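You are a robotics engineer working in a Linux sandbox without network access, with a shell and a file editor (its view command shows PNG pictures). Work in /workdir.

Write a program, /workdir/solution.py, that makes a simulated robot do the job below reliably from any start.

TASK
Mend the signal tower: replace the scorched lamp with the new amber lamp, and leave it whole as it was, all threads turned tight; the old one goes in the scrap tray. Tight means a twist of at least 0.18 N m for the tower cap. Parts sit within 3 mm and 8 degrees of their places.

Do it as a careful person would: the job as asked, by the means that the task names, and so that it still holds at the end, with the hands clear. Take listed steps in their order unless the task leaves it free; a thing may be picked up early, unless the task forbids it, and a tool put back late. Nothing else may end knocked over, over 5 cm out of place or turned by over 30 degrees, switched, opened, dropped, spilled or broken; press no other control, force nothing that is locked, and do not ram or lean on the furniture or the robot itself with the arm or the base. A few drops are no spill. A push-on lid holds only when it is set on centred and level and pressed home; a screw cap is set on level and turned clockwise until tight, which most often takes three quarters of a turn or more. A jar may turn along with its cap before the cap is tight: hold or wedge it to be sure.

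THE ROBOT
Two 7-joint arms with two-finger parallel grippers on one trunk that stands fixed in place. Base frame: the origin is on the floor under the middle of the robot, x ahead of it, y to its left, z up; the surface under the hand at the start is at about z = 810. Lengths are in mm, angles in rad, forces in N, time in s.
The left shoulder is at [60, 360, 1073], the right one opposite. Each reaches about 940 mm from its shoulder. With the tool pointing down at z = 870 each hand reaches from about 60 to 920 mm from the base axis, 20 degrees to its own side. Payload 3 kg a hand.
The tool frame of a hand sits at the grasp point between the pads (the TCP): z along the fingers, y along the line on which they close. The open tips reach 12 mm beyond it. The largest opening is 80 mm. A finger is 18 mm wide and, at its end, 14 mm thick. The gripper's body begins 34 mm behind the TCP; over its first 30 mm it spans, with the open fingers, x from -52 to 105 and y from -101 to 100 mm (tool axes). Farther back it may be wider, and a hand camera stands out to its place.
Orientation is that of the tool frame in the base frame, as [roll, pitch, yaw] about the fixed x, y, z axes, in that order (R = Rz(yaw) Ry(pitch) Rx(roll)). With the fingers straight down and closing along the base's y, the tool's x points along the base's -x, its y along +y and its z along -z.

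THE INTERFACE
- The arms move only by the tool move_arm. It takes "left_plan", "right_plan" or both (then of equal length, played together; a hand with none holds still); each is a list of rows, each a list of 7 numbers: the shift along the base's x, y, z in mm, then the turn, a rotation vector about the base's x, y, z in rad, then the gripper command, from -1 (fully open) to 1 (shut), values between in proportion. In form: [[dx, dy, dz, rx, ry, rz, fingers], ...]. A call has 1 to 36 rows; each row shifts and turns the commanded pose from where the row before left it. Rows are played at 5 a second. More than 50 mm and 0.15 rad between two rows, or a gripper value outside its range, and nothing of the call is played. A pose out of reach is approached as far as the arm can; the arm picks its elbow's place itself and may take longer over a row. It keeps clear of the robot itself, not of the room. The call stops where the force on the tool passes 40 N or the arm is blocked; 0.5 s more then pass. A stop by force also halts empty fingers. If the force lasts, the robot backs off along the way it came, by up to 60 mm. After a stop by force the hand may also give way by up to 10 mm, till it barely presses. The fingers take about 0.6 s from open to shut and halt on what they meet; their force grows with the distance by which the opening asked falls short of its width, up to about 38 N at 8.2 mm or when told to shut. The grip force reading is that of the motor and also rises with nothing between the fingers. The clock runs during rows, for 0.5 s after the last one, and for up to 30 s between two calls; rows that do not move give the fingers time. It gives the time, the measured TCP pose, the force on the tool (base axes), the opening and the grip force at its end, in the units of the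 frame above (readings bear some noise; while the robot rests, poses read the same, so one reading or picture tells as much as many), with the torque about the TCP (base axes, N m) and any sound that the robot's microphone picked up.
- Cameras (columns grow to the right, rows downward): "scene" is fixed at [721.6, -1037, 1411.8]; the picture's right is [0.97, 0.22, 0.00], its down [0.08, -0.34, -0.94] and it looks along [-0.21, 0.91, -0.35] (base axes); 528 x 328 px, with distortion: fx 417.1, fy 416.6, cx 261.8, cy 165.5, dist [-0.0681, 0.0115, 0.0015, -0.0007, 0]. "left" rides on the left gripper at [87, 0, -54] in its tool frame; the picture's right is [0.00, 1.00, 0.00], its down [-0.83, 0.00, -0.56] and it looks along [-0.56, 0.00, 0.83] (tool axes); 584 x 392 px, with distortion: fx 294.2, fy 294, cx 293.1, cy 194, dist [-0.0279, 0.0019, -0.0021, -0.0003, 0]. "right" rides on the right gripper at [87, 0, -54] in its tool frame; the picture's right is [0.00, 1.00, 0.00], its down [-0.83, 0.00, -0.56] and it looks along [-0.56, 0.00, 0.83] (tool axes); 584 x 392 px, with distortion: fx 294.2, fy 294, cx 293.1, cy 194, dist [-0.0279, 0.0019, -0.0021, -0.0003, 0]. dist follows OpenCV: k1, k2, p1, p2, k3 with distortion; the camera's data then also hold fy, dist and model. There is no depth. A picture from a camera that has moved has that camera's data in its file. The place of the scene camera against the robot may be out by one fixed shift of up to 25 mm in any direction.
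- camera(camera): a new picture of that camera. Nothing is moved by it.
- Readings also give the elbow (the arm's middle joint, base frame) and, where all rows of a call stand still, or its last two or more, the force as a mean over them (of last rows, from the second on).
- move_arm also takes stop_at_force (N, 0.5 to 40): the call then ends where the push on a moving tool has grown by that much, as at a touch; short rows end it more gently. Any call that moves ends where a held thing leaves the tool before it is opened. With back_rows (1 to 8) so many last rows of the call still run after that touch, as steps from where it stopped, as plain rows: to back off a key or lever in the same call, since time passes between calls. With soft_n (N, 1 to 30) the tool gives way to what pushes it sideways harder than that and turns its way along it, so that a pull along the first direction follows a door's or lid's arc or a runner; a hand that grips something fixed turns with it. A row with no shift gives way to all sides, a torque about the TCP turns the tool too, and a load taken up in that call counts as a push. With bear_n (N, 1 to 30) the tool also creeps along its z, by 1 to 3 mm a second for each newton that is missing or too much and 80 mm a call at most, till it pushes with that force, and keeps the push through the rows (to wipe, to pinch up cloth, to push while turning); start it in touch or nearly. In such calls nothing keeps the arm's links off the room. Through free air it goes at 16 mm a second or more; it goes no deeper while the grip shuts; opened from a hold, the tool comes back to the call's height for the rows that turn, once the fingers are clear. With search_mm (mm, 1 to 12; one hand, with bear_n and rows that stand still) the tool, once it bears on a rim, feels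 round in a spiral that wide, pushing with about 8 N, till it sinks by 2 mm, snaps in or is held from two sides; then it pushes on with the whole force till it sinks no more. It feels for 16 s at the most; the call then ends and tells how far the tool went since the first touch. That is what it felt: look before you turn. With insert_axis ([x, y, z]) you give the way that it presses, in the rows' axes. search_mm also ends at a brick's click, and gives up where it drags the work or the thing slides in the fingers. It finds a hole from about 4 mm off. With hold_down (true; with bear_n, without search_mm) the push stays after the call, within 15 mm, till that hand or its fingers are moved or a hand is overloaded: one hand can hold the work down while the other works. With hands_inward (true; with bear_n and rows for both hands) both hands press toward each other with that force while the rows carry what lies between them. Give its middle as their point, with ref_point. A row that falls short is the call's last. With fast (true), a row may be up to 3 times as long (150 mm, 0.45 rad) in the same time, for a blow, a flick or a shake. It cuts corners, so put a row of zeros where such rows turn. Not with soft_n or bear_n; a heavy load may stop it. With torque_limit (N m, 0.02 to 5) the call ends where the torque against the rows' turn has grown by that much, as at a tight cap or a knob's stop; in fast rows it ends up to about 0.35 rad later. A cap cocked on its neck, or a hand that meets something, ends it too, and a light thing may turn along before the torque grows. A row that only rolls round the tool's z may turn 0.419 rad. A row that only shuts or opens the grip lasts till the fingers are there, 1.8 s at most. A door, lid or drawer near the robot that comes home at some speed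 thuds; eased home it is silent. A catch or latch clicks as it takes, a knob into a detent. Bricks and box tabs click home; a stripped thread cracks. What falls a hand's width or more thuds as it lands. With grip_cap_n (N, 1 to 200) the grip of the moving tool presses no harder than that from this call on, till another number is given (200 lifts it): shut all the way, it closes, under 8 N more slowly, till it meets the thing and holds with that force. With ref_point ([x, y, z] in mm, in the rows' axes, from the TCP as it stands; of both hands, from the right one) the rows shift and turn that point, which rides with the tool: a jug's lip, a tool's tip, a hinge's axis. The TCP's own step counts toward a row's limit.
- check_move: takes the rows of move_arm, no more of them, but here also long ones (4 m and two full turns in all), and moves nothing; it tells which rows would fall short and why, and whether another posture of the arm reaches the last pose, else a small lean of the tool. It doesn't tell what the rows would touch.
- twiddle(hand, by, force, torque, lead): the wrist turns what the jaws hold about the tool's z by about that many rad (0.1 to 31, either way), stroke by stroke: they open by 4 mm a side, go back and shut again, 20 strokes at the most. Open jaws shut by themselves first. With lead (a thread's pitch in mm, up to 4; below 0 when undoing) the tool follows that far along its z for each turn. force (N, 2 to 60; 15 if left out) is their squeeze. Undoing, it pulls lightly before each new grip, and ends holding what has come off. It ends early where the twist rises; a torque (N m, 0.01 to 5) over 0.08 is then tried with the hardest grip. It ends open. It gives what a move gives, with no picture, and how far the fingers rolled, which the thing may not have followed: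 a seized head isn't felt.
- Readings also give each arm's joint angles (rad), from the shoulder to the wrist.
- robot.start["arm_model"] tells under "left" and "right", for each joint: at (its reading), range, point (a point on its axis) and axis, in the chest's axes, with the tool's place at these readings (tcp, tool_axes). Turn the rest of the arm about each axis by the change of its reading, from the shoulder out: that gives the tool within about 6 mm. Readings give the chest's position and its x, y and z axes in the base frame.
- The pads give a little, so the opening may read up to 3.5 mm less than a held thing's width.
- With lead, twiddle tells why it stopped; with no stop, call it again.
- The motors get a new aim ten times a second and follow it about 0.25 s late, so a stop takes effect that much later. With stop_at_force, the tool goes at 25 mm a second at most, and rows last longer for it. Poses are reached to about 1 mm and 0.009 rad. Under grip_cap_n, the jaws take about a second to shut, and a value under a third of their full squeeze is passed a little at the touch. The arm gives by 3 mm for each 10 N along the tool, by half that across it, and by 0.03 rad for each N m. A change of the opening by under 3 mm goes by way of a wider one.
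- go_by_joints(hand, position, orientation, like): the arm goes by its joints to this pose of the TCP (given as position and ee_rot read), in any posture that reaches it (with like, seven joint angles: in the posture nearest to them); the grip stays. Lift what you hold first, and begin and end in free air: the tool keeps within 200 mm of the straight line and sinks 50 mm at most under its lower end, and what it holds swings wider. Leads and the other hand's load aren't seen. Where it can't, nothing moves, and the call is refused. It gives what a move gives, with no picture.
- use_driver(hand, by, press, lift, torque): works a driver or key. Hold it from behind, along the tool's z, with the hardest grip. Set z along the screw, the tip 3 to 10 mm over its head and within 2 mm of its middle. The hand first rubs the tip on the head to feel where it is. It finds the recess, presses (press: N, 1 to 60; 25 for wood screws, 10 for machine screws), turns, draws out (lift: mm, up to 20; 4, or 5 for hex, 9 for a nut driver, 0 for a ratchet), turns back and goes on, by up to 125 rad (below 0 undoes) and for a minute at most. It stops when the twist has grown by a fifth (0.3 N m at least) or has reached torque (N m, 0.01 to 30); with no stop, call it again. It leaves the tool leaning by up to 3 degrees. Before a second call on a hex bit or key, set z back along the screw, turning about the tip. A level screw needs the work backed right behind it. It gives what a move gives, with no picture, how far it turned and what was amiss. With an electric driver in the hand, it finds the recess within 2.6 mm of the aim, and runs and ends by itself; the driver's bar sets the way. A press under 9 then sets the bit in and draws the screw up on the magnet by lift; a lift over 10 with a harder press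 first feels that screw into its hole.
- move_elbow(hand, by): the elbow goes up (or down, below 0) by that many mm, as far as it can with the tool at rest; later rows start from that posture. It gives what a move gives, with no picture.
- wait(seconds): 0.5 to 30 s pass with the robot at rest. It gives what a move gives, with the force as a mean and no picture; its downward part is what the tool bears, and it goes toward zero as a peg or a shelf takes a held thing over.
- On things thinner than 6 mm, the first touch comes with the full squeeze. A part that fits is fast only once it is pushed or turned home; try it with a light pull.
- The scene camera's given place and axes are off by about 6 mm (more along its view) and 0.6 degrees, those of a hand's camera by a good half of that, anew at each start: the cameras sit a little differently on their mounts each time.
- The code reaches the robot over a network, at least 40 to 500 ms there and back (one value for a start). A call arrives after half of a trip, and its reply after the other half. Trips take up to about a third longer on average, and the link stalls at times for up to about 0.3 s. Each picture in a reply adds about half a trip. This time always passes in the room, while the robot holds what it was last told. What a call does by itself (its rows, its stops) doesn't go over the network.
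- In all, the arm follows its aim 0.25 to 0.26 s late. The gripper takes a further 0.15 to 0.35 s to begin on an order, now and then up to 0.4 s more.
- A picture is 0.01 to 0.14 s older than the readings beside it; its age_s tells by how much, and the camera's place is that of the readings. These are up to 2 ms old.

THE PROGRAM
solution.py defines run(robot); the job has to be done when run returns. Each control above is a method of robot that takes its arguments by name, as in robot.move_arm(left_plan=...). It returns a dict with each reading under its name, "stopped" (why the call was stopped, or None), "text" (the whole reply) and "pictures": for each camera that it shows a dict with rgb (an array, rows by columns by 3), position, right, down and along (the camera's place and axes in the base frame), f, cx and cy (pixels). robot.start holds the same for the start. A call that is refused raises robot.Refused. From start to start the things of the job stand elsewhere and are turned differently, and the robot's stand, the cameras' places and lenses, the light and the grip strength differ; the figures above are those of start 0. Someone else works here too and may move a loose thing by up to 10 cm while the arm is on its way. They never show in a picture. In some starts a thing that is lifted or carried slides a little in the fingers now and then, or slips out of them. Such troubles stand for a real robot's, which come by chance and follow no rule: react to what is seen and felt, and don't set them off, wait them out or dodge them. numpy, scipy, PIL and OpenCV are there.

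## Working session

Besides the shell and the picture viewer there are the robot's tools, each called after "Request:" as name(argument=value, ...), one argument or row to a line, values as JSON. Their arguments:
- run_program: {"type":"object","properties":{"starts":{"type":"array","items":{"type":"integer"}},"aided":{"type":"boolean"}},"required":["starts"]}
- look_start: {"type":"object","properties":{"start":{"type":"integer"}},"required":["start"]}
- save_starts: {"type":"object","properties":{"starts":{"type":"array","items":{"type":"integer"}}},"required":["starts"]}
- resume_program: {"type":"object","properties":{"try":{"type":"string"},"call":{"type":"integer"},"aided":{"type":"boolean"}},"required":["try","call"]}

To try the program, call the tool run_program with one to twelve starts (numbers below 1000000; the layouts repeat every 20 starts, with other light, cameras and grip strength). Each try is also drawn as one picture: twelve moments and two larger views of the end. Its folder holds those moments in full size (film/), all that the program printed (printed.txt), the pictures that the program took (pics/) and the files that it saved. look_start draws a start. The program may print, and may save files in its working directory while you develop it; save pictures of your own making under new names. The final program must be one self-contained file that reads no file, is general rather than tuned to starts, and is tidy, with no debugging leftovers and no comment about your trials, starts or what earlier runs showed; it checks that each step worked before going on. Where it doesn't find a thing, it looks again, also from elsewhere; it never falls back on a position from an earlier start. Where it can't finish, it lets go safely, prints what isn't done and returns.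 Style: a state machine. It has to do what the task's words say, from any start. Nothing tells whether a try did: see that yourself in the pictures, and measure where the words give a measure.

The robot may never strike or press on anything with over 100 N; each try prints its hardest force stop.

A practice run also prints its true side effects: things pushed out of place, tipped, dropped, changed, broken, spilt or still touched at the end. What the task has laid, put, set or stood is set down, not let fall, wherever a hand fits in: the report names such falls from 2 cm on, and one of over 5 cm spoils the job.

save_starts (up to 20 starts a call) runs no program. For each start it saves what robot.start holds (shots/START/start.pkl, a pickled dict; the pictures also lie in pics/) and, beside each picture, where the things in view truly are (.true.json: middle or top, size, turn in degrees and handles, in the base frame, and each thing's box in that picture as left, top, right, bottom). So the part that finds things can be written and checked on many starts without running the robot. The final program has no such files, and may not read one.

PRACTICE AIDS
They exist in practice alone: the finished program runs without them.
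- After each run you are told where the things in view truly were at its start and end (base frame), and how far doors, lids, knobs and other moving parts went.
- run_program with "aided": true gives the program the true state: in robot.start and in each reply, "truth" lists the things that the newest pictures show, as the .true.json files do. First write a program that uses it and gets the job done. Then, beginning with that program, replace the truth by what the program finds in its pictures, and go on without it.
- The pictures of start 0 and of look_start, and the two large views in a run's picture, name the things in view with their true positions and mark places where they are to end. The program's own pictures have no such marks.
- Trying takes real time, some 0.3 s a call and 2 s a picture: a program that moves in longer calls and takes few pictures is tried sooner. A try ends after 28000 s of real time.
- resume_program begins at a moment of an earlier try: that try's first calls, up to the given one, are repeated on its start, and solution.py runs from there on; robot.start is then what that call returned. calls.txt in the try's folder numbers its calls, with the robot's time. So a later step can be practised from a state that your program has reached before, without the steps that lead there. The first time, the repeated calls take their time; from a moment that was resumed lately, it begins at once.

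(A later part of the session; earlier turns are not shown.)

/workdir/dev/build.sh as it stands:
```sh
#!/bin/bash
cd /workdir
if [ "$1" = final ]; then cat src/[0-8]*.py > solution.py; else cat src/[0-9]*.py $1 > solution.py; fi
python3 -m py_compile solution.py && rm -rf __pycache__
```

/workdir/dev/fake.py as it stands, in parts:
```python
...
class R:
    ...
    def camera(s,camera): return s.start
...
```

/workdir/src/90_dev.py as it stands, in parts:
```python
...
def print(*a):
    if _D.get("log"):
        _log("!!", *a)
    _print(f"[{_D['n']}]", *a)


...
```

View /workdir/runs/039_start128/film.png

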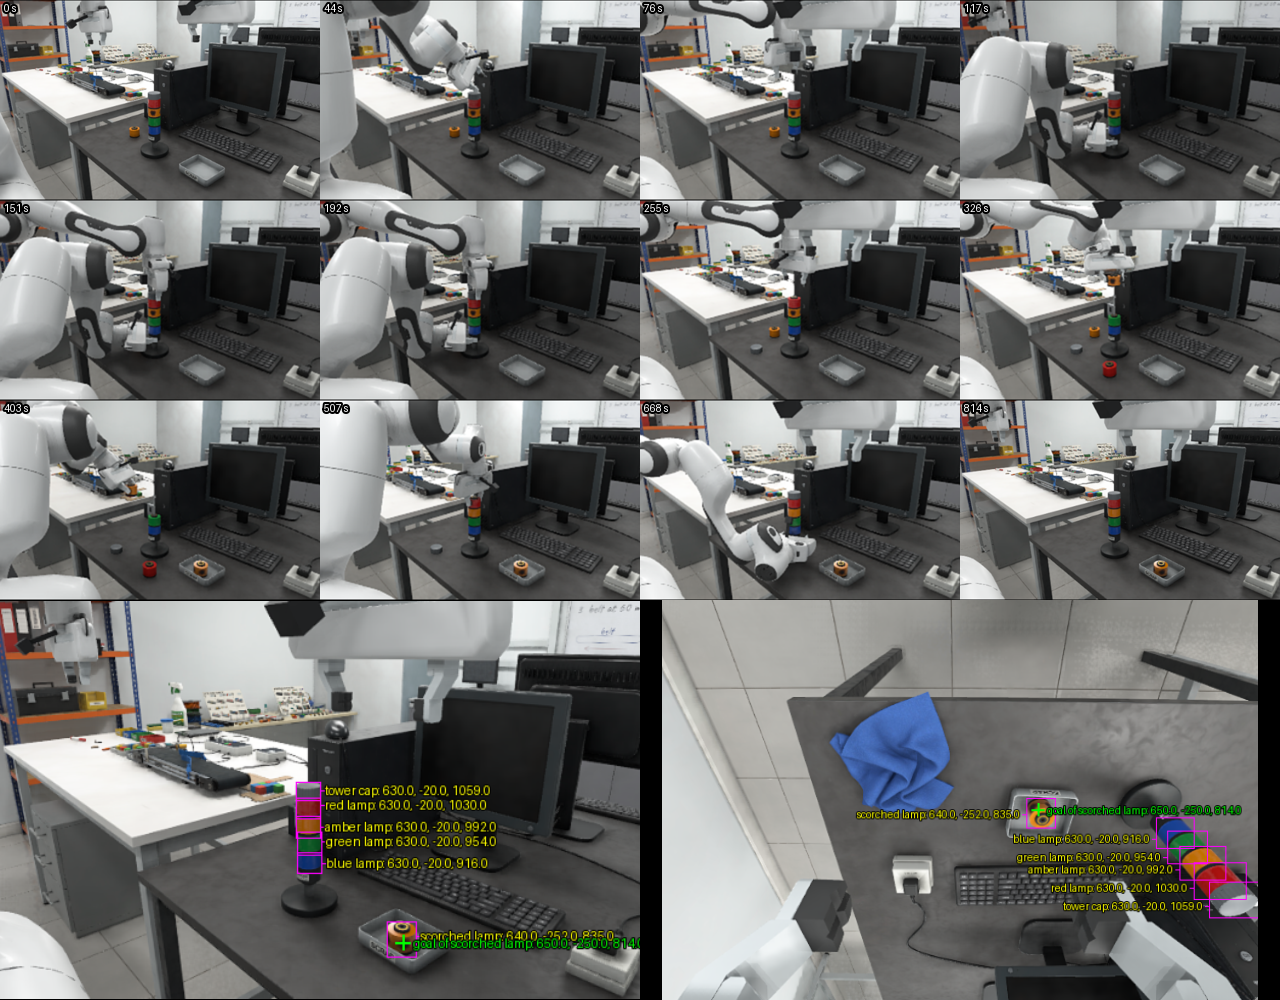

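```bash
cd /workdir; python3 - <<'E'
from PIL import Image, ImageDraw
ns=[233,244,247,261,266,273]
im=Image.new('RGB',(584*3,392*2))
for i,n in enumerate(ns):
    p=Image.open(f'runs/039_start128/pics/{n}_right.png').convert('RGB'); ImageDraw.Draw(p).text((5,5),str(n),fill=(255,255,0)); im.paste(p,(584*(i%3),392*(i//3)))
im.save('/tmp/m128.png')
E
sed -n 193,232p runs/039_start128/calls.txt | tr '\n' ';'; echo; cat dev/probe.py; cat dev/e14.py; ls runs | grep -E 'start(8|28|48|108|128)$'; cat src/90_dev.py | head -120
```

```text
193 522.5 s go_by_joints;194 523.9 s go_by_joints;195 525.3 s wait;196 525.7 s camera;197 527.2 s move_arm;198 530.5 s move_arm;199 532.5 s move_arm;200 535.3 s move_arm;201 537.0 s move_arm;202 539.5 s move_arm;203 541.2 s move_arm;204 544.2 s go_by_joints;205 545.5 s wait;206 545.9 s camera;207 559.6 s go_by_joints;208 560.9 s wait;209 561.3 s camera;210 562.7 s move_arm;211 566.0 s move_arm;212 567.2 s move_arm;213 569.2 s move_arm;214 572.0 s move_arm;215 573.7 s move_arm;216 576.2 s move_arm;217 577.7 s move_arm;218 579.9 s go_by_joints;219 582.6 s go_by_joints;220 585.2 s go_by_joints;221 586.6 s wait;222 587.0 s camera;223 600.6 s go_by_joints;224 602.3 s go_by_joints;225 603.6 s wait;226 604.0 s camera;227 605.5 s move_arm;228 608.7 s move_arm;229 611.1 s move_arm;230 614.3 s move_arm;231 617.2 s go_by_joints;232 618.6 s wait;
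import numpy as np
from scipy.spatial.transform import Rotation
np.set_printoptions(precision=1, suppress=True, linewidth=200)
def run(robot):
    s = robot.start
    print("stopped:", s["stopped"], [l for l in s["text"].split("\n") if "sound" in l or "hear" in l])
    for h in ("left", "right"):
        if s[h + "_finger_force"] < 1 and s[h + "_width"] > 70: continue
        r = robot.camera(camera=h)
        p = np.array(s[h + "_position"]); R = Rotation.from_euler("xyz", s[h + "_ee_rot"]).as_matrix()
        print(h, p, "w", s[h + "_width"], s[h + "_finger_force"], "F", s[h + "_contact_force"], "tool tilt %.0f" % np.degrees(np.arctan2(R[2, 0], -R[2, 2])))
        for t in r.get("truth") or []:
            if "centre" in t and np.linalg.norm(t["centre"] - p) < 100:
                print(t["name"], t["centre"], t["tilt"], "from TCP", np.array(t["centre"]) - p)

RESUME=("029_start101",153)
def _experiment(job):
    job.body.readings = job.body.robot._r.start
    job.run()
014_start8
020_start28
026_start48
028_start108
029_start108
034_start108
035_start108
039_start128


# ---- dev trailer
import os, pickle, time, traceback
np.set_printoptions(precision=1, suppress=True, linewidth=200)
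_D = {"n": 0, "truth": {}, "t0": time.time()}


def _log(*a):
    _print(f"[{_D['n']:3d} {time.time() - _D['t0']:4.0f}s]", *a, *_D.pop("shares", []), file=_D.get("log"), flush=True)


_print = print


def print(*a):
    if _D.get("log"):
        _log("!!", *a)
    _print(f"[{_D['n']}]", *a)


def _true(name):
    name = {"cap": "tower cap", "new lamp": "amber lamp"}.get(name, name)
    return _D["truth"].get(name)


def _grab(reply):
    for t in reply.get("truth") or []:
        if "centre" in t:
            _D["truth"][t["name"]] = t


class _Robot:
    def __init__(self, robot):
        self._r, self.start, self.Refused = robot, robot.start, robot.Refused
        _grab(robot.start)

    def __getattr__(self, name):
        def call(**k):
            reply = getattr(self._r, name)(**k)
            _D["n"] += 1
            _grab(reply)
            if _D.get("record"):
                with open("replies.pkl", "ab") as f:
                    pickle.dump((name, k, dict(reply, pictures={c: {a: b for a, b in p.items() if a != "rgb"} for c, p in (reply.get("pictures") or {}).items()})), f)
            h = k.get("hand") or ("left" if "left_plan" in k else "right" if "right_plan" in k else None)
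            if name == "go_by_joints":
                d = np.abs(np.array(reply[h + "_joint angles"]) - k["like"]).max()
                _log("  J", h, np.array(k["position"]), "dq %.2f" % d, np.round(reply[h + "_joint angles"], 2).tolist(), reply["stopped"] or "")
            elif name == "move_arm":
                rows = np.array(k[h + "_plan"])
                o = {a: b for a, b in k.items() if "plan" not in a}
                _log("  M", h[0], len(rows), rows[:, :3].sum(0), "r%.2f" % np.linalg.norm(rows[:, 3:6].sum(0)), "->", reply[h + "_position"], "F", reply[h + "_contact_force"],
                     "Mz", reply[h + "_moment"][2], "w", reply[h + "_width"], " ".join(f"{a[:6]}={b}" for a, b in o.items()), (reply["stopped"] or "")[8:110])
            elif name == "camera":
                _log("  C", k["camera"])
            return reply
        return call


def _wrap(name, after=None, before=False):
    f = getattr(Job, name)

    def g(self, *a, **k):
        if before:
            _log(name.upper(), getattr(self.subject, "name", "") if name == "take" else "")
        r = f(self, *a, **k)
        if after:
            after(self, r)
        return r
    setattr(Job, name, g)


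def _err(name, middle, axis):
    t = _true(name)
    return "" if t is None else f"err {middle - t['centre']} tilt {np.degrees(np.arccos(np.clip(axis[2], -1, 1))):.1f}/{t['tilt']}"


def _parts(job, r=None):
    _log("   parts:", "; ".join(f"{p.name} " + ("?" if p.foot is None else f"{p.foot} {_err(p.name, p.middle, p.axis)}") for p in job.room.parts if not job.room.on_rod(p)),
         "tray", job.room.tray and job.room.tray[0])


def _tower(job, r=None):
    t = _true("blue lamp")
    _log("   tower", job.room.tower, t and job.room.tower + [0, 0, 21.5] - t["centre"])


def _grip(job, r=None):
    g = job.body.grip
    p, R = job.body.pose(g.hand)
    _log("   grip", g.foot, "tilt %.1f" % g.tilt, _err(g.part.name, p + R @ (g.foot + g.part.height / 2 * g.axis), R @ g.axis))


def _survey(job, r):
    _tower(job)
    _log("   mounts", {h: (m * [1, 1, 1, 1000, 1000, 1000]).round(1).tolist() for h, m in job.body.mounts.items() if h != "scene"}, [p.name for p in job.goal])
    if _D.get("record"): cv2.imwrite("map.png", (job.room.bare * 85 + (job.room.to_unknown > 0) * 85 + (job.room.to_clutter > 0) * 85).astype(np.uint8)[::-1, ::-1])


def _dump(job, r=None):
    state = dict(room=job.room.__dict__, mounts=job.body.mounts, grip=job.body.grip and job.body.grip.__dict__, hand=job.hand, tight=job.twist,
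                 readings={k: v for k, v in job.body.readings.items() if k.startswith(("left", "right"))}, goal=job.goal, cap=job.cap, new=job.new, old=job.old, openings=job.body.openings)
    def plain(x):
        if isinstance(x, Part): return ("part", x.name)
        if isinstance(x, dict): return {k: plain(v) for k, v in x.items()}
        if isinstance(x, list): return [plain(v) for v in x]
        return x
    state = plain(state)
    state["parts"] = [p.__dict__ for p in job.room.parts]
    for k in ("to_unknown", "to_edge", "to_clutter"): state["room"][k] = state["room"][k].astype(np.float16)
    state["extra"] = {k: v for k, v in job.__dict__.items() if isinstance(v, (int, float, bool)) }
    if _D.get("record"): pickle.dump(state, open(f"state{_D['n']:03d}.pkl", "wb"))


def _load(job, path):
    state = pickle.load(open(path, "rb"))
    parts = {p["name"]: Part(**{k: v for k, v in p.items() if k in Part.__dataclass_fields__}) for p in state["parts"]}
    def back(x):
        if isinstance(x, tuple) and isinstance(x[0], str): return parts[x[1]]
```

View /tmp/m128.png

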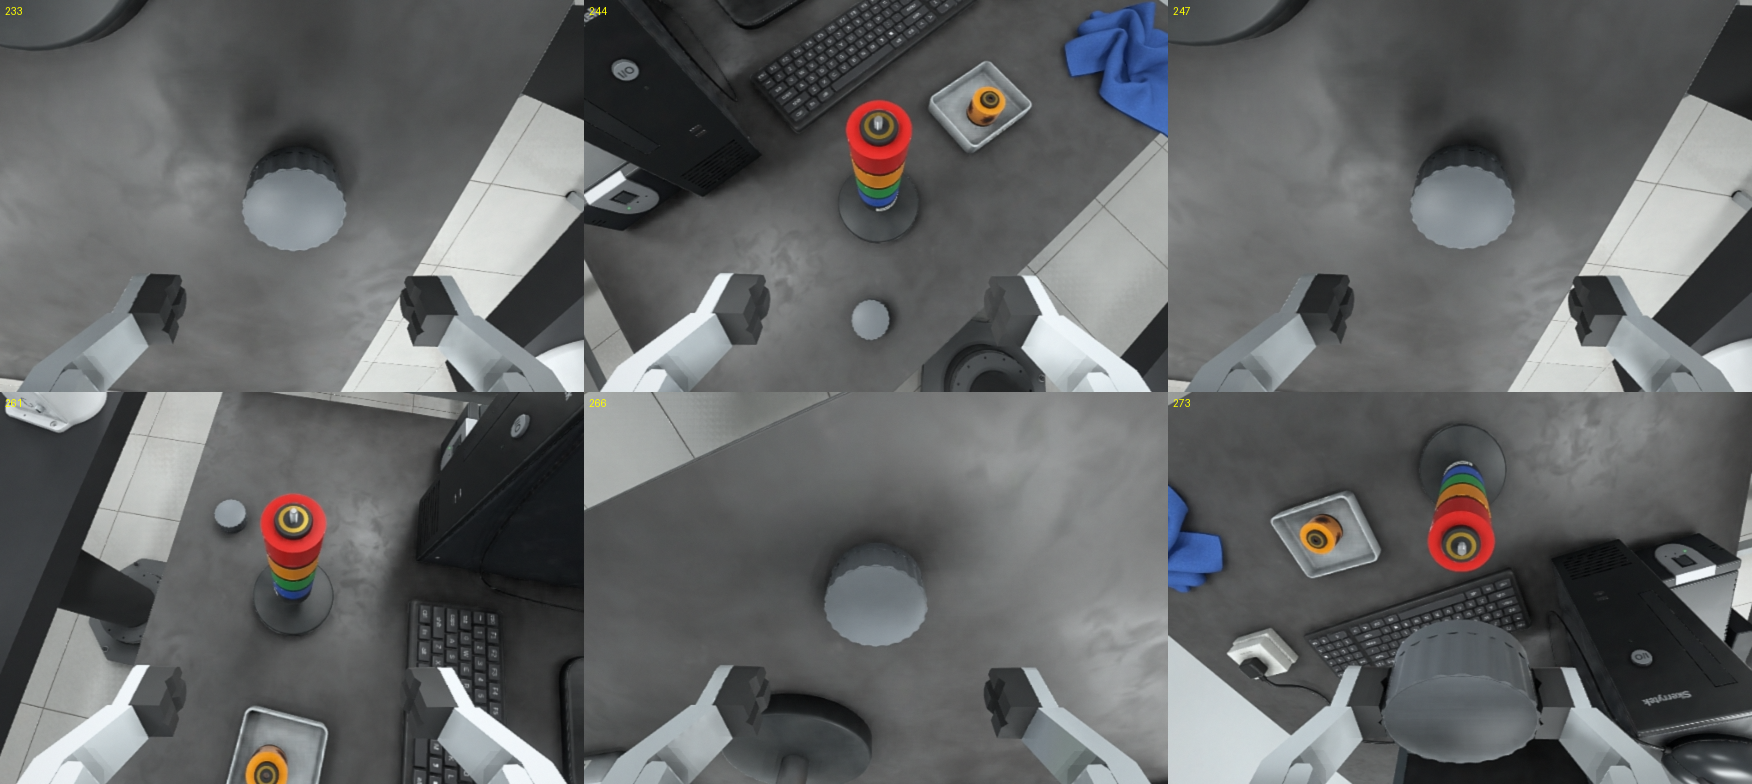

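```bash
cd /workdir; cp solution.py /tmp/final_a.py; cat > solution.py <<'E'
import numpy as np
def run(robot):
    s = robot.start
    print(s["text"][:1500])
    r = robot.camera(camera="right")
    for t in r.get("truth") or []:
        if "cap" in t["name"]: print(t)
E
```

```text
(no output)
```

Request:
resume_program(
  try="039_start128",
  call=200,
  aided=true,
)

```text
start 128: the program ran to its end; ended at 525 s after 1 calls; force stops 0; side effects: none; picture: runs/040_start128/film.png
truly, at the start (base frame, mm): blue lamp middle [630.0, -20.0, 916.0], turned -90.0 degrees; green lamp middle [630.0, -20.0, 954.0], turned -90.0 degrees; amber lamp middle [661.0, 159.0, 831.0], turned 48.0 degrees; red lamp middle [630.0, -20.0, 1030.0], turned -90.0 degrees; tower cap middle [630.0, -20.0, 1059.0], turned -90.0 degrees; scorched lamp middle [630.0, -20.0, 992.0], turned -90.0 degrees; scrap tray top [650.0, -250.0, 814.0], turned -93.0 degrees; near mouse wheel middle [850.0, 114.0, 1142.0], turned to 0.0 degrees (shut 0.0, open 360.0); near computer button middle [808.0, 108.0, 1048.0], slid to -0.0 (shut 0.0, open 2.0); near mouse middle [868.0, 137.0, 1137.0], turned -128.0 degrees
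truly, at the end (base frame, mm): blue lamp middle [630.0, -20.0, 917.0], turned -89.0 degrees; green lamp middle [630.0, -20.0, 954.0], turned -89.0 degrees; amber lamp middle [631.0, -20.0, 992.0], turned -2.0 degrees; red lamp middle [630.0, -20.0, 1030.0], turned -91.0 degrees; tower cap middle [511.0, 94.0, 822.0], turned 75.0 degrees; scorched lamp middle [641.0, -253.0, 835.0], turned 11.0 degrees; scrap tray top [650.0, -250.0, 814.0], turned -93.0 degrees; signal tower base middle [630.0, -20.0, 937.0], turned -89.0 degrees; near computer button middle [808.0, 108.0, 1048.0], slid to -0.0 (shut 0.0, open 2.0); stabiliser button middle [839.0, 246.0, 879.0], slid to -0.0 (shut 0.0, open 2.0); scrap tray middle [650.0, -250.0, 825.0], turned -93.0 degrees; near mouse wheel middle [850.0, 114.0, 1142.0], turned to 0.0 degrees (shut 0.0, open 360.0); near mouse middle [868.0, 137.0, 1137.0], turned -128.0 degrees
truly, parts that move: near mouse wheel turns from 0 (shut) to 360 (open) degrees: 0 at the start, 0 to 0 on the way, 0 at the end; near computer button slides from 0 (shut) to 2 (open) mm: -0 at the start, -0 to -0 on the way, -0 at the end; stabiliser button slides from 0 (shut) to 2 (open) mm: -0 at the start, -0 to -0 on the way, -0 at the end
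t: 524.6
left_position: [360.1, 413.4, 1272.5]
left_ee_rot: [-3.138, -0.002, -3.141]
left_contact_force: [-0.7, 0.7, 0.8]
left_moment: [0.0, 0.01, 0.01]
left_width: 79.6
left_finger_force: 0.1
left_joint angles: [-0.037, -0.759, -0.086, 2.227, -0.054, 1.674, -0.105]
left_elbow: [-98.2, 362.5, 1358.5]
right_position: [512.5, 93.8, 867.5]
right_ee_rot: [3.138, -0.002, -1.393]
right_contact_force: [-0.4, -0.5, 0.8]
right_moment: [0.0, -0.01, 0.02]
right_width: 0.0
right_finger_force: 30.4
right_joint angles: [0.771, 0.539, 0.016, 1.859, -0.012, 0.749, -0.955]
right_elbow: [224.4, -196.9, 1301.8]
right joints allow a turn about the tool's z of: [3.491, -3.142]
chest position: [-0.2, -0.0, 1073.0]
chest axes: [[1.0, 0.0, 0.0002], [0.0, 1.0, 0.0001], [-0.0002, -0.0001, 1.0]]
stopped in row 3 (right hand): the held thing left the tool; the commanded pose is now the measured one
{'name': 'tower cap', 'centre': [511.0, 94.0, 822.0], 'size': [50.0, 50.0, 24.0], 'yaw': 75.0, 'tilt': 0, 'foot_top_z': [810.0, 834.0]}
```

```bash
cd /workdir; cat > solution.py <<'E'
import numpy as np
def show(r):
    print(r["t"], r["right_position"], "F", r["right_contact_force"], "M", r["right_moment"], "w", r["right_width"], r["right_finger_force"], r["stopped"])
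def cap(robot):
    r = robot.camera(camera="right")
    for t in r.get("truth") or []:
        if "cap" in t["name"]: print("   ", t["centre"], t["yaw"], t["tilt"])
def run(robot):
    show(robot.start); cap(robot)
    for i in range(6):
        show(robot.move_arm(right_plan=[[0,0,10,0,0,0,1]], stop_at_force=6)); cap(robot)
E
```

```text
(no output)
```

Request:
resume_program(
  try="039_start128",
  call=199,
  aided=true,
)

```text
start 128: the program ran to its end; ended at 534 s after 13 calls; force stops 0; side effects: none; picture: runs/041_start128/film.png
truly, at the start (base frame, mm): blue lamp middle [630.0, -20.0, 916.0], turned -90.0 degrees; green lamp middle [630.0, -20.0, 954.0], turned -90.0 degrees; amber lamp middle [661.0, 159.0, 831.0], turned 48.0 degrees; red lamp middle [630.0, -20.0, 1030.0], turned -90.0 degrees; tower cap middle [630.0, -20.0, 1059.0], turned -90.0 degrees; scorched lamp middle [630.0, -20.0, 992.0], turned -90.0 degrees; scrap tray top [650.0, -250.0, 814.0], turned -93.0 degrees; near mouse wheel middle [850.0, 114.0, 1142.0], turned to 0.0 degrees (shut 0.0, open 360.0); near computer button middle [808.0, 108.0, 1048.0], slid to -0.0 (shut 0.0, open 2.0); near mouse middle [868.0, 137.0, 1137.0], turned -128.0 degrees
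truly, at the end (base frame, mm): blue lamp middle [630.0, -20.0, 917.0], turned -89.0 degrees; green lamp middle [630.0, -20.0, 954.0], turned -89.0 degrees; amber lamp middle [631.0, -20.0, 992.0], turned -2.0 degrees; red lamp middle [630.0, -20.0, 1030.0], turned -91.0 degrees; tower cap middle [513.0, 93.0, 822.0], turned 82.0 degrees; scorched lamp middle [641.0, -253.0, 835.0], turned 11.0 degrees; scrap tray top [650.0, -250.0, 814.0], turned -93.0 degrees; signal tower base middle [630.0, -20.0, 937.0], turned -89.0 degrees; near computer button middle [808.0, 108.0, 1048.0], slid to -0.0 (shut 0.0, open 2.0); stabiliser button middle [839.0, 246.0, 879.0], slid to -0.0 (shut 0.0, open 2.0); scrap tray middle [650.0, -250.0, 825.0], turned -93.0 degrees; near mouse wheel middle [850.0, 114.0, 1142.0], turned to 0.0 degrees (shut 0.0, open 360.0); near mouse middle [868.0, 137.0, 1137.0], turned -128.0 degrees
truly, parts that move: near mouse wheel turns from 0 (shut) to 360 (open) degrees: 0 at the start, 0 to 0 on the way, 0 at the end; near computer button slides from 0 (shut) to 2 (open) mm: -0 at the start, -0 to -0 on the way, -0 at the end; stabiliser button slides from 0 (shut) to 2 (open) mm: -0 at the start, -0 to -0 on the way, -0 at the end
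521.8 [512.4, 93.1, 825.2] F [-0.2, 0.0, 0.4] M [-0.01, -0.01, -0.01] w 48.8 38.9 None
    [513.0, 92.0, 822.0] 82.0 0
523.6 [512.5, 93.2, 835.3] F [0.4, 0.4, -0.3] M [-0.01, 0.01, 0.01] w 48.8 38.5 None
    [513.0, 92.0, 832.0] 82.0 0
526.2 [512.7, 93.6, 845.0] F [-0.1, 0.4, -0.1] M [-0.03, 0.03, -0.01] w 48.0 38.6 None
    [513.0, 92.0, 822.0] 82.0 0
528.0 [512.9, 93.7, 855.7] F [-0.6, -0.1, 0.4] M [-0.02, 0.02, 0.02] w 47.9 38.5 None
    [513.0, 92.0, 833.0] 82.0 0
529.9 [512.1, 94.3, 865.5] F [0.3, 0.1, 0.3] M [-0.01, 0.01, 0.0] w 39.6 0.0 None
    [513.0, 93.0, 822.0] 82.0 0
531.5 [512.0, 94.3, 865.5] F [0.8, -0.9, 0.9] M [-0.01, 0.0, 0.02] w 0.0 29.4 stopped in row 1 (right hand): the held thing left the tool; the commanded pose is now the measured one
    [513.0, 93.0, 822.0] 82.0 0
533.4 [512.2, 94.3, 875.6] F [0.0, 0.0, -0.7] M [0.04, 0.02, 0.02] w 0.0 29.1 None
    [513.0, 93.0, 822.0] 82.0 0
```

```bash
cd /workdir; dev/build.sh final; md5sum solution.py
```

```text
fc26882c9eae749c299ac29aabc50912  solution.py
```

Request:
run_program(
  starts=[146,148,142,143,144,151,153,155,156,157,141,159],
)

```text
start 146: the program ran to its end; ended at 749 s after 310 calls; force stops 0; side effects: none; picture: runs/042_start146/film.png
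truly, at the start (base frame, mm): blue lamp middle [730.0, 30.0, 916.0], turned -90.0 degrees; green lamp middle [730.0, 30.0, 954.0], turned -90.0 degrees; amber lamp middle [807.0, 89.0, 831.0], turned 66.0 degrees; red lamp middle [730.0, 30.0, 1030.0], turned -90.0 degrees; tower cap middle [730.0, 30.0, 1059.0], turned -90.0 degrees; scorched lamp middle [730.0, 30.0, 992.0], turned -90.0 degrees; scrap tray top [750.0, -200.0, 814.0], turned -93.0 degrees; near mouse wheel middle [950.0, 164.0, 1142.0], turned to 0.0 degrees (shut 0.0, open 360.0)
truly, at the end (base frame, mm): blue lamp middle [728.0, 33.0, 916.0], turned -93.0 degrees; green lamp middle [728.0, 32.0, 954.0], turned -93.0 degrees; amber lamp middle [728.0, 32.0, 992.0], turned 54.0 degrees; red lamp middle [728.0, 32.0, 1030.0], turned -44.0 degrees; tower cap middle [728.0, 32.0, 1059.0], turned 22.0 degrees; scorched lamp middle [739.0, -200.0, 835.0], turned -152.0 degrees; scrap tray top [750.0, -200.0, 814.0], turned -93.0 degrees
truly, parts that move: near mouse wheel turns from 0 (shut) to 360 (open) degrees: 0 at the start, 0 to 0 on the way, 0 at the end; near computer button slides from 0 (shut) to 2 (open) mm: -0 at the start, -0 to -0 on the way, -0 at the end; stabiliser button slides from 0 (shut) to 2 (open) mm: -0 at the start, -0 to -0 on the way, -0 at the end; near monitor turns from 0 (shut) to 15 (open) degrees: -0 at the start, -0 to -0 on the way, -0 at the end
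Mended, with the cap tight at 0.59 N m.

start 148: the program ran to its end; ended at 624 s after 275 calls; force stops 0; side effects: none; picture: runs/042_start148/film.png
truly, at the start (base frame, mm): blue lamp middle [630.0, -20.0, 916.0], turned -90.0 degrees; green lamp middle [630.0, -20.0, 954.0], turned -90.0 degrees; amber lamp middle [661.0, 159.0, 831.0], turned 48.0 degrees; red lamp middle [630.0, -20.0, 1030.0], turned -90.0 degrees; tower cap middle [630.0, -20.0, 1059.0], turned -90.0 degrees; scorched lamp middle [630.0, -20.0, 992.0], turned -90.0 degrees; scrap tray top [650.0, -250.0, 814.0], turned -93.0 degrees; near mouse wheel middle [850.0, 114.0, 1142.0], turned to 0.0 degrees (shut 0.0, open 360.0); near mouse middle [868.0, 137.0, 1137.0], turned -128.0 degrees; near computer button middle [808.0, 108.0, 1048.0], slid to -0.0 (shut 0.0, open 2.0)
truly, at the end (base frame, mm): blue lamp middle [628.0, -21.0, 916.0], turned -88.0 degrees; green lamp middle [628.0, -21.0, 954.0], turned -88.0 degrees; amber lamp middle [629.0, -21.0, 992.0], turned 0.0 degrees; red lamp middle [629.0, -21.0, 1030.0], turned -78.0 degrees; tower cap middle [628.0, -21.0, 1059.0], turned 39.0 degrees; scorched lamp middle [642.0, -252.0, 835.0], turned 10.0 degrees; scrap tray top [650.0, -250.0, 814.0], turned -93.0 degrees
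truly, parts that move: near mouse wheel turns from 0 (shut) to 360 (open) degrees: 0 at the start, 0 to 0 on the way, 0 at the end; near computer button slides from 0 (shut) to 2 (open) mm: -0 at the start, -0 to -0 on the way, -0 at the end; stabiliser button slides from 0 (shut) to 2 (open) mm: -0 at the start, -0 to -0 on the way, -0 at the end; near monitor turns from 0 (shut) to 15 (open) degrees: -0 at the start, -0 to -0 on the way, -0 at the end
Mended, with the cap tight at 0.31 N m.

start 142: the program ran to its end; ended at 650 s after 282 calls; force stops 0; side effects: none; picture: runs/042_start142/film.png
truly, at the start (base frame, mm): blue lamp middle [730.0, 30.0, 916.0], turned -90.0 degrees; green lamp middle [730.0, 30.0, 954.0], turned -90.0 degrees; amber lamp middle [599.0, 160.0, 831.0], turned 78.0 degrees; red lamp middle [730.0, 30.0, 1030.0], turned -90.0 degrees; tower cap middle [730.0, 30.0, 1059.0], turned -90.0 degrees; scorched lamp middle [730.0, 30.0, 992.0], turned -90.0 degrees; scrap tray top [750.0, -200.0, 814.0], turned -93.0 degrees; near mouse wheel middle [950.0, 164.0, 1142.0], turned to 0.0 degrees (shut 0.0, open 360.0); near computer button middle [908.0, 158.0, 1048.0], slid to -0.0 (shut 0.0, open 2.0); near mouse middle [968.0, 187.0, 1137.0], turned -128.0 degrees
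truly, at the end (base frame, mm): blue lamp middle [729.0, 30.0, 916.0], turned -92.0 degrees; green lamp middle [729.0, 30.0, 954.0], turned -92.0 degrees; amber lamp middle [729.0, 30.0, 992.0], turned 116.0 degrees; red lamp middle [729.0, 30.0, 1030.0], turned 48.0 degrees; tower cap middle [729.0, 31.0, 1059.0], turned 17.0 degrees; scorched lamp middle [739.0, -199.0, 835.0], turned -150.0 degrees; scrap tray top [750.0, -200.0, 814.0], turned -93.0 degrees
truly, parts that move: near mouse wheel turns from 0 (shut) to 360 (open) degrees: 0 at the start, 0 to 0 on the way, 0 at the end; near computer button slides from 0 (shut) to 2 (open) mm: -0 at the start, -0 to -0 on the way, -0 at the end; stabiliser button slides from 0 (shut) to 2 (open) mm: -0 at the start, -0 to -0 on the way, -0 at the end
Mended, with the cap tight at 0.35 N m.

start 143: the program ran to its end; ended at 689 s after 277 calls; force stops 0; side effects: none; picture: runs/042_start143/film.png
truly, at the start (base frame, mm): blue lamp middle [630.0, 130.0, 916.0], turned -90.0 degrees; green lamp middle [630.0, 130.0, 954.0], turned -90.0 degrees; amber lamp middle [539.0, 103.0, 831.0], turned -102.0 degrees; red lamp middle [630.0, 130.0, 1030.0], turned -90.0 degrees; tower cap middle [630.0, 130.0, 1059.0], turned -90.0 degrees; scorched lamp middle [630.0, 130.0, 992.0], turned -90.0 degrees; scrap tray top [650.0, -100.0, 814.0], turned -93.0 degrees; near mouse wheel middle [850.0, 264.0, 1142.0], turned to 0.0 degrees (shut 0.0, open 360.0); near computer button middle [808.0, 258.0, 1048.0], slid to -0.0 (shut 0.0, open 2.0); near mouse middle [868.0, 287.0, 1137.0], turned -128.0 degrees
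truly, at the end (base frame, mm): blue lamp middle [627.0, 133.0, 916.0], turned -94.0 degrees; green lamp middle [627.0, 133.0, 954.0], turned -94.0 degrees; amber lamp middle [627.0, 133.0, 992.0], turned -43.0 degrees; red lamp middle [627.0, 133.0, 1030.0], turned 166.0 degrees; tower cap middle [626.0, 133.0, 1059.0], turned 108.0 degrees; scorched lamp middle [640.0, -99.0, 835.0], turned -173.0 degrees; scrap tray top [650.0, -100.0, 814.0], turned -93.0 degrees
truly, parts that move: near mouse wheel turns from 0 (shut) to 360 (open) degrees: 0 at the start, 0 to 0 on the way, 0 at the end; near computer button slides from 0 (shut) to 2 (open) mm: -0 at the start, -0 to -0 on the way, -0 at the end; stabiliser button slides from 0 (shut) to 2 (open) mm: -0 at the start, -0 to -0 on the way, -0 at the end
Mended, with the cap tight at 0.42 N m.

start 144: the program ran to its end; ended at 691 s after 276 calls; force stops 0; side effects: none; picture: runs/042_start144/film.png
truly, at the start (base frame, mm): blue lamp middle [680.0, -20.0, 916.0], turned -90.0 degrees; green lamp middle [680.0, -20.0, 954.0], turned -90.0 degrees; amber lamp middle [716.0, 70.0, 831.0], turned 153.0 degrees; red lamp middle [680.0, -20.0, 1030.0], turned -90.0 degrees; tower cap middle [680.0, -20.0, 1059.0], turned -90.0 degrees; scorched lamp middle [680.0, -20.0, 992.0], turned -90.0 degrees; scrap tray top [700.0, -250.0, 814.0], turned -93.0 degrees
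truly, at the end (base frame, mm): blue lamp middle [680.0, -20.0, 916.0], turned -89.0 degrees; green lamp middle [680.0, -20.0, 954.0], turned -89.0 degrees; amber lamp middle [680.0, -20.0, 992.0], turned 123.0 degrees; red lamp middle [679.0, -20.0, 1030.0], turned -99.0 degrees; tower cap middle [680.0, -20.0, 1059.0], turned 63.0 degrees; scorched lamp middle [690.0, -251.0, 835.0], turned 0.0 degrees; scrap tray top [700.0, -250.0, 814.0], turned -93.0 degrees
truly, parts that move: near computer button slides from 0 (shut) to 2 (open) mm: -0 at the start, -0 to -0 on the way, -0 at the end; near mouse wheel turns from 0 (shut) to 360 (open) degrees: 0 at the start, 0 to 0 on the way, 0 at the end; stabiliser button slides from 0 (shut) to 2 (open) mm: -0 at the start, -0 to -0 on the way, -0 at the end; near monitor turns from 0 (shut) to 15 (open) degrees: -0 at the start, -0 to -0 on the way, -0 at the end
Mended, with the cap tight at 0.36 N m.

start 151: the program ran to its end; ended at 635 s after 280 calls; force stops 0; side effects: none; picture: runs/042_start151/film.png
truly, at the start (base frame, mm): blue lamp middle [630.0, -20.0, 916.0], turned -90.0 degrees; green lamp middle [630.0, -20.0, 954.0], turned -90.0 degrees; amber lamp middle [611.0, 80.0, 831.0], turned -126.0 degrees; red lamp middle [630.0, -20.0, 1030.0], turned -90.0 degrees; tower cap middle [630.0, -20.0, 1059.0], turned -90.0 degrees; scorched lamp middle [630.0, -20.0, 992.0], turned -90.0 degrees; scrap tray top [650.0, -250.0, 814.0], turned -93.0 degrees; near mouse wheel middle [850.0, 114.0, 1142.0], turned to 0.0 degrees (shut 0.0, open 360.0); near computer button middle [808.0, 108.0, 1048.0], slid to -0.0 (shut 0.0, open 2.0); near mouse middle [868.0, 137.0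, 1137.0], turned -128.0 degrees; stabiliser button middle [839.0, 246.0, 879.0], slid to -0.0 (shut 0.0, open 2.0)
truly, at the end (base frame, mm): blue lamp middle [630.0, -20.0, 916.0], turned -88.0 degrees; green lamp middle [630.0, -20.0, 954.0], turned -88.0 degrees; amber lamp middle [629.0, -21.0, 992.0], turned -145.0 degrees; red lamp middle [630.0, -20.0, 1030.0], turned -89.0 degrees; tower cap middle [630.0, -20.0, 1059.0], turned 84.0 degrees; scorched lamp middle [640.0, -250.0, 835.0], turned 10.0 degrees; scrap tray top [650.0, -250.0, 814.0], turned -93.0 degrees
truly, parts that move: near mouse wheel turns from 0 (shut) to 360 (open) degrees: 0 at the start, 0 to 0 on the way, 0 at the end; near computer button slides from 0 (shut) to 2 (open) mm: -0 at the start, -0 to -0 on the way, -0 at the end; stabiliser button slides from 0 (shut) to 2 (open) mm: -0 at the start, -0 to -0 on the way, -0 at the end; near monitor turns from 0 (shut) to 15 (open) degrees: -0 at the start, -0 to -0 on the way, -0 at the end
Mended, with the cap tight at 0.36 N m.

start 153: the program ran to its end; ended at 686 s after 279 calls; force stops 0; side effects: none; picture: runs/042_start153/film.png
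truly, at the start (base frame, mm): blue lamp middle [580.0, 130.0, 916.0], turned -90.0 degrees; green lamp middle [580.0, 130.0, 954.0], turned -90.0 degrees; amber lamp middle [628.0, 329.0, 831.0], turned 91.0 degrees; red lamp middle [580.0, 130.0, 1030.0], turned -90.0 degrees; tower cap middle [580.0, 130.0, 1059.0], turned -90.0 degrees; scorched lamp middle [580.0, 130.0, 992.0], turned -90.0 degrees; scrap tray top [600.0, -100.0, 814.0], turned -93.0 degrees; near mouse wheel middle [800.0, 264.0, 1142.0], turned to 0.0 degrees (shut 0.0, open 360.0); near mouse middle [818.0, 287.0, 1137.0], turned -128.0 degrees; near computer button middle [758.0, 258.0, 1048.0], slid to -0.0 (shut 0.0, open 2.0); scrap tray middle [600.0, -100.0, 825.0], turned -93.0 degrees; signal tower base middle [580.0, 130.0, 937.0], turned -90.0 degrees
truly, at the end (base frame, mm): blue lamp middle [580.0, 131.0, 916.0], turned -91.0 degrees; green lamp middle [580.0, 131.0, 954.0], turned -91.0 degrees; amber lamp middle [579.0, 131.0, 992.0], turned 150.0 degrees; red lamp middle [579.0, 131.0, 1030.0], turned -90.0 degrees; tower cap middle [580.0, 131.0, 1059.0], turned 84.0 degrees; scorched lamp middle [590.0, -100.0, 835.0], turned 179.0 degrees; scrap tray top [600.0, -100.0, 814.0], turned -93.0 degrees
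truly, parts that move: near mouse wheel turns from 0 (shut) to 360 (open) degrees: 0 at the start, 0 to 0 on the way, 0 at the end; near computer button slides from 0 (shut) to 2 (open) mm: -0 at the start, -0 to -0 on the way, -0 at the end; stabiliser button slides from 0 (shut) to 2 (open) mm: -0 at the start, -0 to -0 on the way, -0 at the end; near monitor turns from 0 (shut) to 15 (open) degrees: -0 at the start, -0 to -0 on the way, -0 at the end; near monitor button slides from 0 (shut) to 2 (open) mm: -0 at the start, -0 to -0 on the way, -0 at the end
Mended, with the cap tight at 0.31 N m.

start 155: the program ran to its end; ended at 728 s after 278 calls; force stops 0; side effects: none; picture: runs/042_start155/film.png
truly, at the start (base frame, mm): blue lamp middle [530.0, 30.0, 916.0], turned -90.0 degrees; green lamp middle [530.0, 30.0, 954.0], turned -90.0 degrees; amber lamp middle [479.0, 111.0, 831.0], turned 22.0 degrees; red lamp middle [530.0, 30.0, 1030.0], turned -90.0 degrees; tower cap middle [530.0, 30.0, 1059.0], turned -90.0 degrees; scorched lamp middle [530.0, 30.0, 992.0], turned -90.0 degrees; scrap tray top [550.0, -200.0, 814.0], turned -93.0 degrees; near mouse wheel middle [750.0, 164.0, 1142.0], turned to 0.0 degrees (shut 0.0, open 360.0); near mouse middle [768.0, 187.0, 1137.0], turned -128.0 degrees; near computer button middle [708.0, 158.0, 1048.0], slid to -0.0 (shut 0.0, open 2.0); stabiliser button middle [739.0, 296.0, 879.0], slid to -0.0 (shut 0.0, open 2.0)
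truly, at the end (base frame, mm): blue lamp middle [529.0, 29.0, 916.0], turned -90.0 degrees; green lamp middle [529.0, 29.0, 954.0], turned -90.0 degrees; amber lamp middle [530.0, 30.0, 992.0], turned 22.0 degrees; red lamp middle [530.0, 30.0, 1030.0], turned -111.0 degrees; tower cap middle [530.0, 29.0, 1059.0], turned 117.0 degrees; scorched lamp middle [542.0, -200.0, 835.0], turned 180.0 degrees; scrap tray top [550.0, -200.0, 814.0], turned -93.0 degrees
truly, parts that move: near mouse wheel turns from 0 (shut) to 360 (open) degrees: 0 at the start, 0 to 0 on the way, 0 at the end; near computer button slides from 0 (shut) to 2 (open) mm: -0 at the start, -0 to -0 on the way, -0 at the end; stabiliser button slides from 0 (shut) to 2 (open) mm: -0 at the start, -0 to -0 on the way, -0 at the end
Mended, with the cap tight at 0.33 N m.

start 156: the program ran to its end; ended at 635 s after 280 calls; force stops 0; side effects: none; picture: runs/042_start156/film.png
truly, at the start (base frame, mm): blue lamp middle [680.0, 80.0, 916.0], turned -90.0 degrees; green lamp middle [680.0, 80.0, 954.0], turned -90.0 degrees; amber lamp middle [633.0, 211.0, 831.0], turned 100.0 degrees; red lamp middle [680.0, 80.0, 1030.0], turned -90.0 degrees; tower cap middle [680.0, 80.0, 1059.0], turned -90.0 degrees; scorched lamp middle [680.0, 80.0, 992.0], turned -90.0 degrees; scrap tray top [700.0, -150.0, 814.0], turned -93.0 degrees; near mouse wheel middle [900.0, 214.0, 1142.0], turned to 0.0 degrees (shut 0.0, open 360.0); near computer button middle [858.0, 208.0, 1048.0], slid to -0.0 (shut 0.0, open 2.0); near mouse middle [918.0, 237.0, 1137.0], turned -128.0 degrees
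truly, at the end (base frame, mm): blue lamp middle [678.0, 80.0, 916.0], turned -93.0 degrees; green lamp middle [678.0, 80.0, 954.0], turned -93.0 degrees; amber lamp middle [678.0, 81.0, 992.0], turned 100.0 degrees; red lamp middle [678.0, 81.0, 1030.0], turned 87.0 degrees; tower cap middle [678.0, 81.0, 1059.0], turned 91.0 degrees; scorched lamp middle [690.0, -154.0, 835.0], turned -163.0 degrees; scrap tray top [700.0, -150.0, 814.0], turned -93.0 degrees
truly, parts that move: near mouse wheel turns from 0 (shut) to 360 (open) degrees: 0 at the start, 0 to 0 on the way, 0 at the end; near computer button slides from 0 (shut) to 2 (open) mm: -0 at the start, -0 to -0 on the way, -0 at the end; stabiliser button slides from 0 (shut) to 2 (open) mm: -0 at the start, -0 to -0 on the way, -0 at the end; near monitor turns from 0 (shut) to 15 (open) degrees: -0 at the start, -0 to -0 on the way, -0 at the end
Mended, with the cap tight at 0.37 N m.

start 157: the program ran to its end; ended at 708 s after 314 calls; force stops 0; side effects: none; picture: runs/042_start157/film.png
truly, at the start (base frame, mm): blue lamp middle [630.0, 80.0, 916.0], turned -90.0 degrees; green lamp middle [630.0, 80.0, 954.0], turned -90.0 degrees; amber lamp middle [512.0, 185.0, 831.0], turned -108.0 degrees; red lamp middle [630.0, 80.0, 1030.0], turned -90.0 degrees; tower cap middle [630.0, 80.0, 1059.0], turned -90.0 degrees; scorched lamp middle [630.0, 80.0, 992.0], turned -90.0 degrees; scrap tray top [650.0, -150.0, 814.0], turned -93.0 degrees; near mouse wheel middle [850.0, 214.0, 1142.0], turned to 0.0 degrees (shut 0.0, open 360.0); near computer button middle [808.0, 208.0, 1048.0], slid to -0.0 (shut 0.0, open 2.0); near mouse middle [868.0, 237.0, 1137.0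], turned -128.0 degrees
truly, at the end (base frame, mm): blue lamp middle [630.0, 79.0, 916.0], turned -90.0 degrees; green lamp middle [630.0, 79.0, 954.0], turned -90.0 degrees; amber lamp middle [630.0, 79.0, 992.0], turned -98.0 degrees; red lamp middle [630.0, 79.0, 1030.0], turned -79.0 degrees; tower cap middle [630.0, 79.0, 1059.0], turned 96.0 degrees; scorched lamp middle [640.0, -150.0, 835.0], turned 19.0 degrees; scrap tray top [650.0, -150.0, 814.0], turned -93.0 degrees
truly, parts that move: near mouse wheel turns from 0 (shut) to 360 (open) degrees: 0 at the start, 0 to 0 on the way, 0 at the end; near computer button slides from 0 (shut) to 2 (open) mm: -0 at the start, -0 to -0 on the way, -0 at the end; stabiliser button slides from 0 (shut) to 2 (open) mm: -0 at the start, -0 to -0 on the way, -0 at the end; near monitor button slides from 0 (shut) to 2 (open) mm: -0 at the start, -0 to -0 on the way, -0 at the end
TAKE: the red lamp didn't come up with the hand
TAKE: the cap didn't come up with the hand
Mended, with the cap tight at 0.38 N m.

start 141: the program ran to its end; ended at 723 s after 318 calls; force stops 0; side effects: none; picture: runs/042_start141/film.png
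truly, at the start (base frame, mm): blue lamp middle [730.0, 30.0, 916.0], turned -90.0 degrees; green lamp middle [730.0, 30.0, 954.0], turned -90.0 degrees; amber lamp middle [790.0, 134.0, 831.0], turned -175.0 degrees; red lamp middle [730.0, 30.0, 1030.0], turned -90.0 degrees; tower cap middle [730.0, 30.0, 1059.0], turned -90.0 degrees; scorched lamp middle [730.0, 30.0, 992.0], turned -90.0 degrees; scrap tray top [750.0, -200.0, 814.0], turned -93.0 degrees; near computer button middle [908.0, 158.0, 1048.0], slid to -0.0 (shut 0.0, open 2.0); near mouse wheel middle [950.0, 164.0, 1142.0], turned to 0.0 degrees (shut 0.0, open 360.0)
truly, at the end (base frame, mm): blue lamp middle [729.0, 28.0, 916.0], turned -93.0 degrees; green lamp middle [729.0, 28.0, 954.0], turned -93.0 degrees; amber lamp middle [729.0, 29.0, 992.0], turned 142.0 degrees; red lamp middle [729.0, 29.0, 1030.0], turned -41.0 degrees; tower cap middle [729.0, 29.0, 1059.0], turned 16.0 degrees; scorched lamp middle [740.0, -201.0, 835.0], turned -150.0 degrees; scrap tray top [750.0, -200.0, 814.0], turned -93.0 degrees
truly, parts that move: near computer button slides from 0 (shut) to 2 (open) mm: -0 at the start, -0 to -0 on the way, -0 at the end; near mouse wheel turns from 0 (shut) to 360 (open) degrees: 0 at the start, 0 to 0 on the way, 0 at the end; stabiliser button slides from 0 (shut) to 2 (open) mm: -0 at the start, -0 to -0 on the way, -0 at the end; near monitor turns from 0 (shut) to 15 (open) degrees: -0 at the start, -0 to -0 on the way, -0 at the end
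PARK: the left arm was stopped on its way: stopped (left hand): the held thing left the tool; the commanded pose is now the measured one
Mended, with the cap tight at 0.44 N m.

start 159: the program ran to its end; ended at 661 s after 270 calls; force stops 0; side effects: none; picture: runs/042_start159/film.png
truly, at the start (base frame, mm): blue lamp middle [680.0, -70.0, 916.0], turned -90.0 degrees; green lamp middle [680.0, -70.0, 954.0], turned -90.0 degrees; amber lamp middle [709.0, 50.0, 831.0], turned 38.0 degrees; red lamp middle [680.0, -70.0, 1030.0], turned -90.0 degrees; tower cap middle [680.0, -70.0, 1059.0], turned -90.0 degrees; scorched lamp middle [680.0, -70.0, 992.0], turned -90.0 degrees; scrap tray top [700.0, -300.0, 814.0], turned -93.0 degrees
truly, at the end (base frame, mm): blue lamp middle [679.0, -70.0, 916.0], turned -89.0 degrees; green lamp middle [679.0, -70.0, 954.0], turned -89.0 degrees; amber lamp middle [680.0, -70.0, 992.0], turned 18.0 degrees; red lamp middle [679.0, -70.0, 1030.0], turned -80.0 degrees; tower cap middle [679.0, -70.0, 1059.0], turned 79.0 degrees; scorched lamp middle [701.0, -300.0, 835.0], turned -140.0 degrees; scrap tray top [700.0, -300.0, 814.0], turned -93.0 degrees
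truly, parts that move: near mouse wheel turns from 0 (shut) to 360 (open) degrees: 0 at the start, 0 to 0 on the way, 0 at the end; near computer button slides from 0 (shut) to 2 (open) mm: -0 at the start, -0 to -0 on the way, -0 at the end; stabiliser button slides from 0 (shut) to 2 (open) mm: -0 at the start, -0 to -0 on the way, -0 at the end; near monitor button slides from 0 (shut) to 2 (open) mm: -0 at the start, -0 to -0 on the way, -0 at the end
Mended, with the cap tight at 0.31 N m.
```

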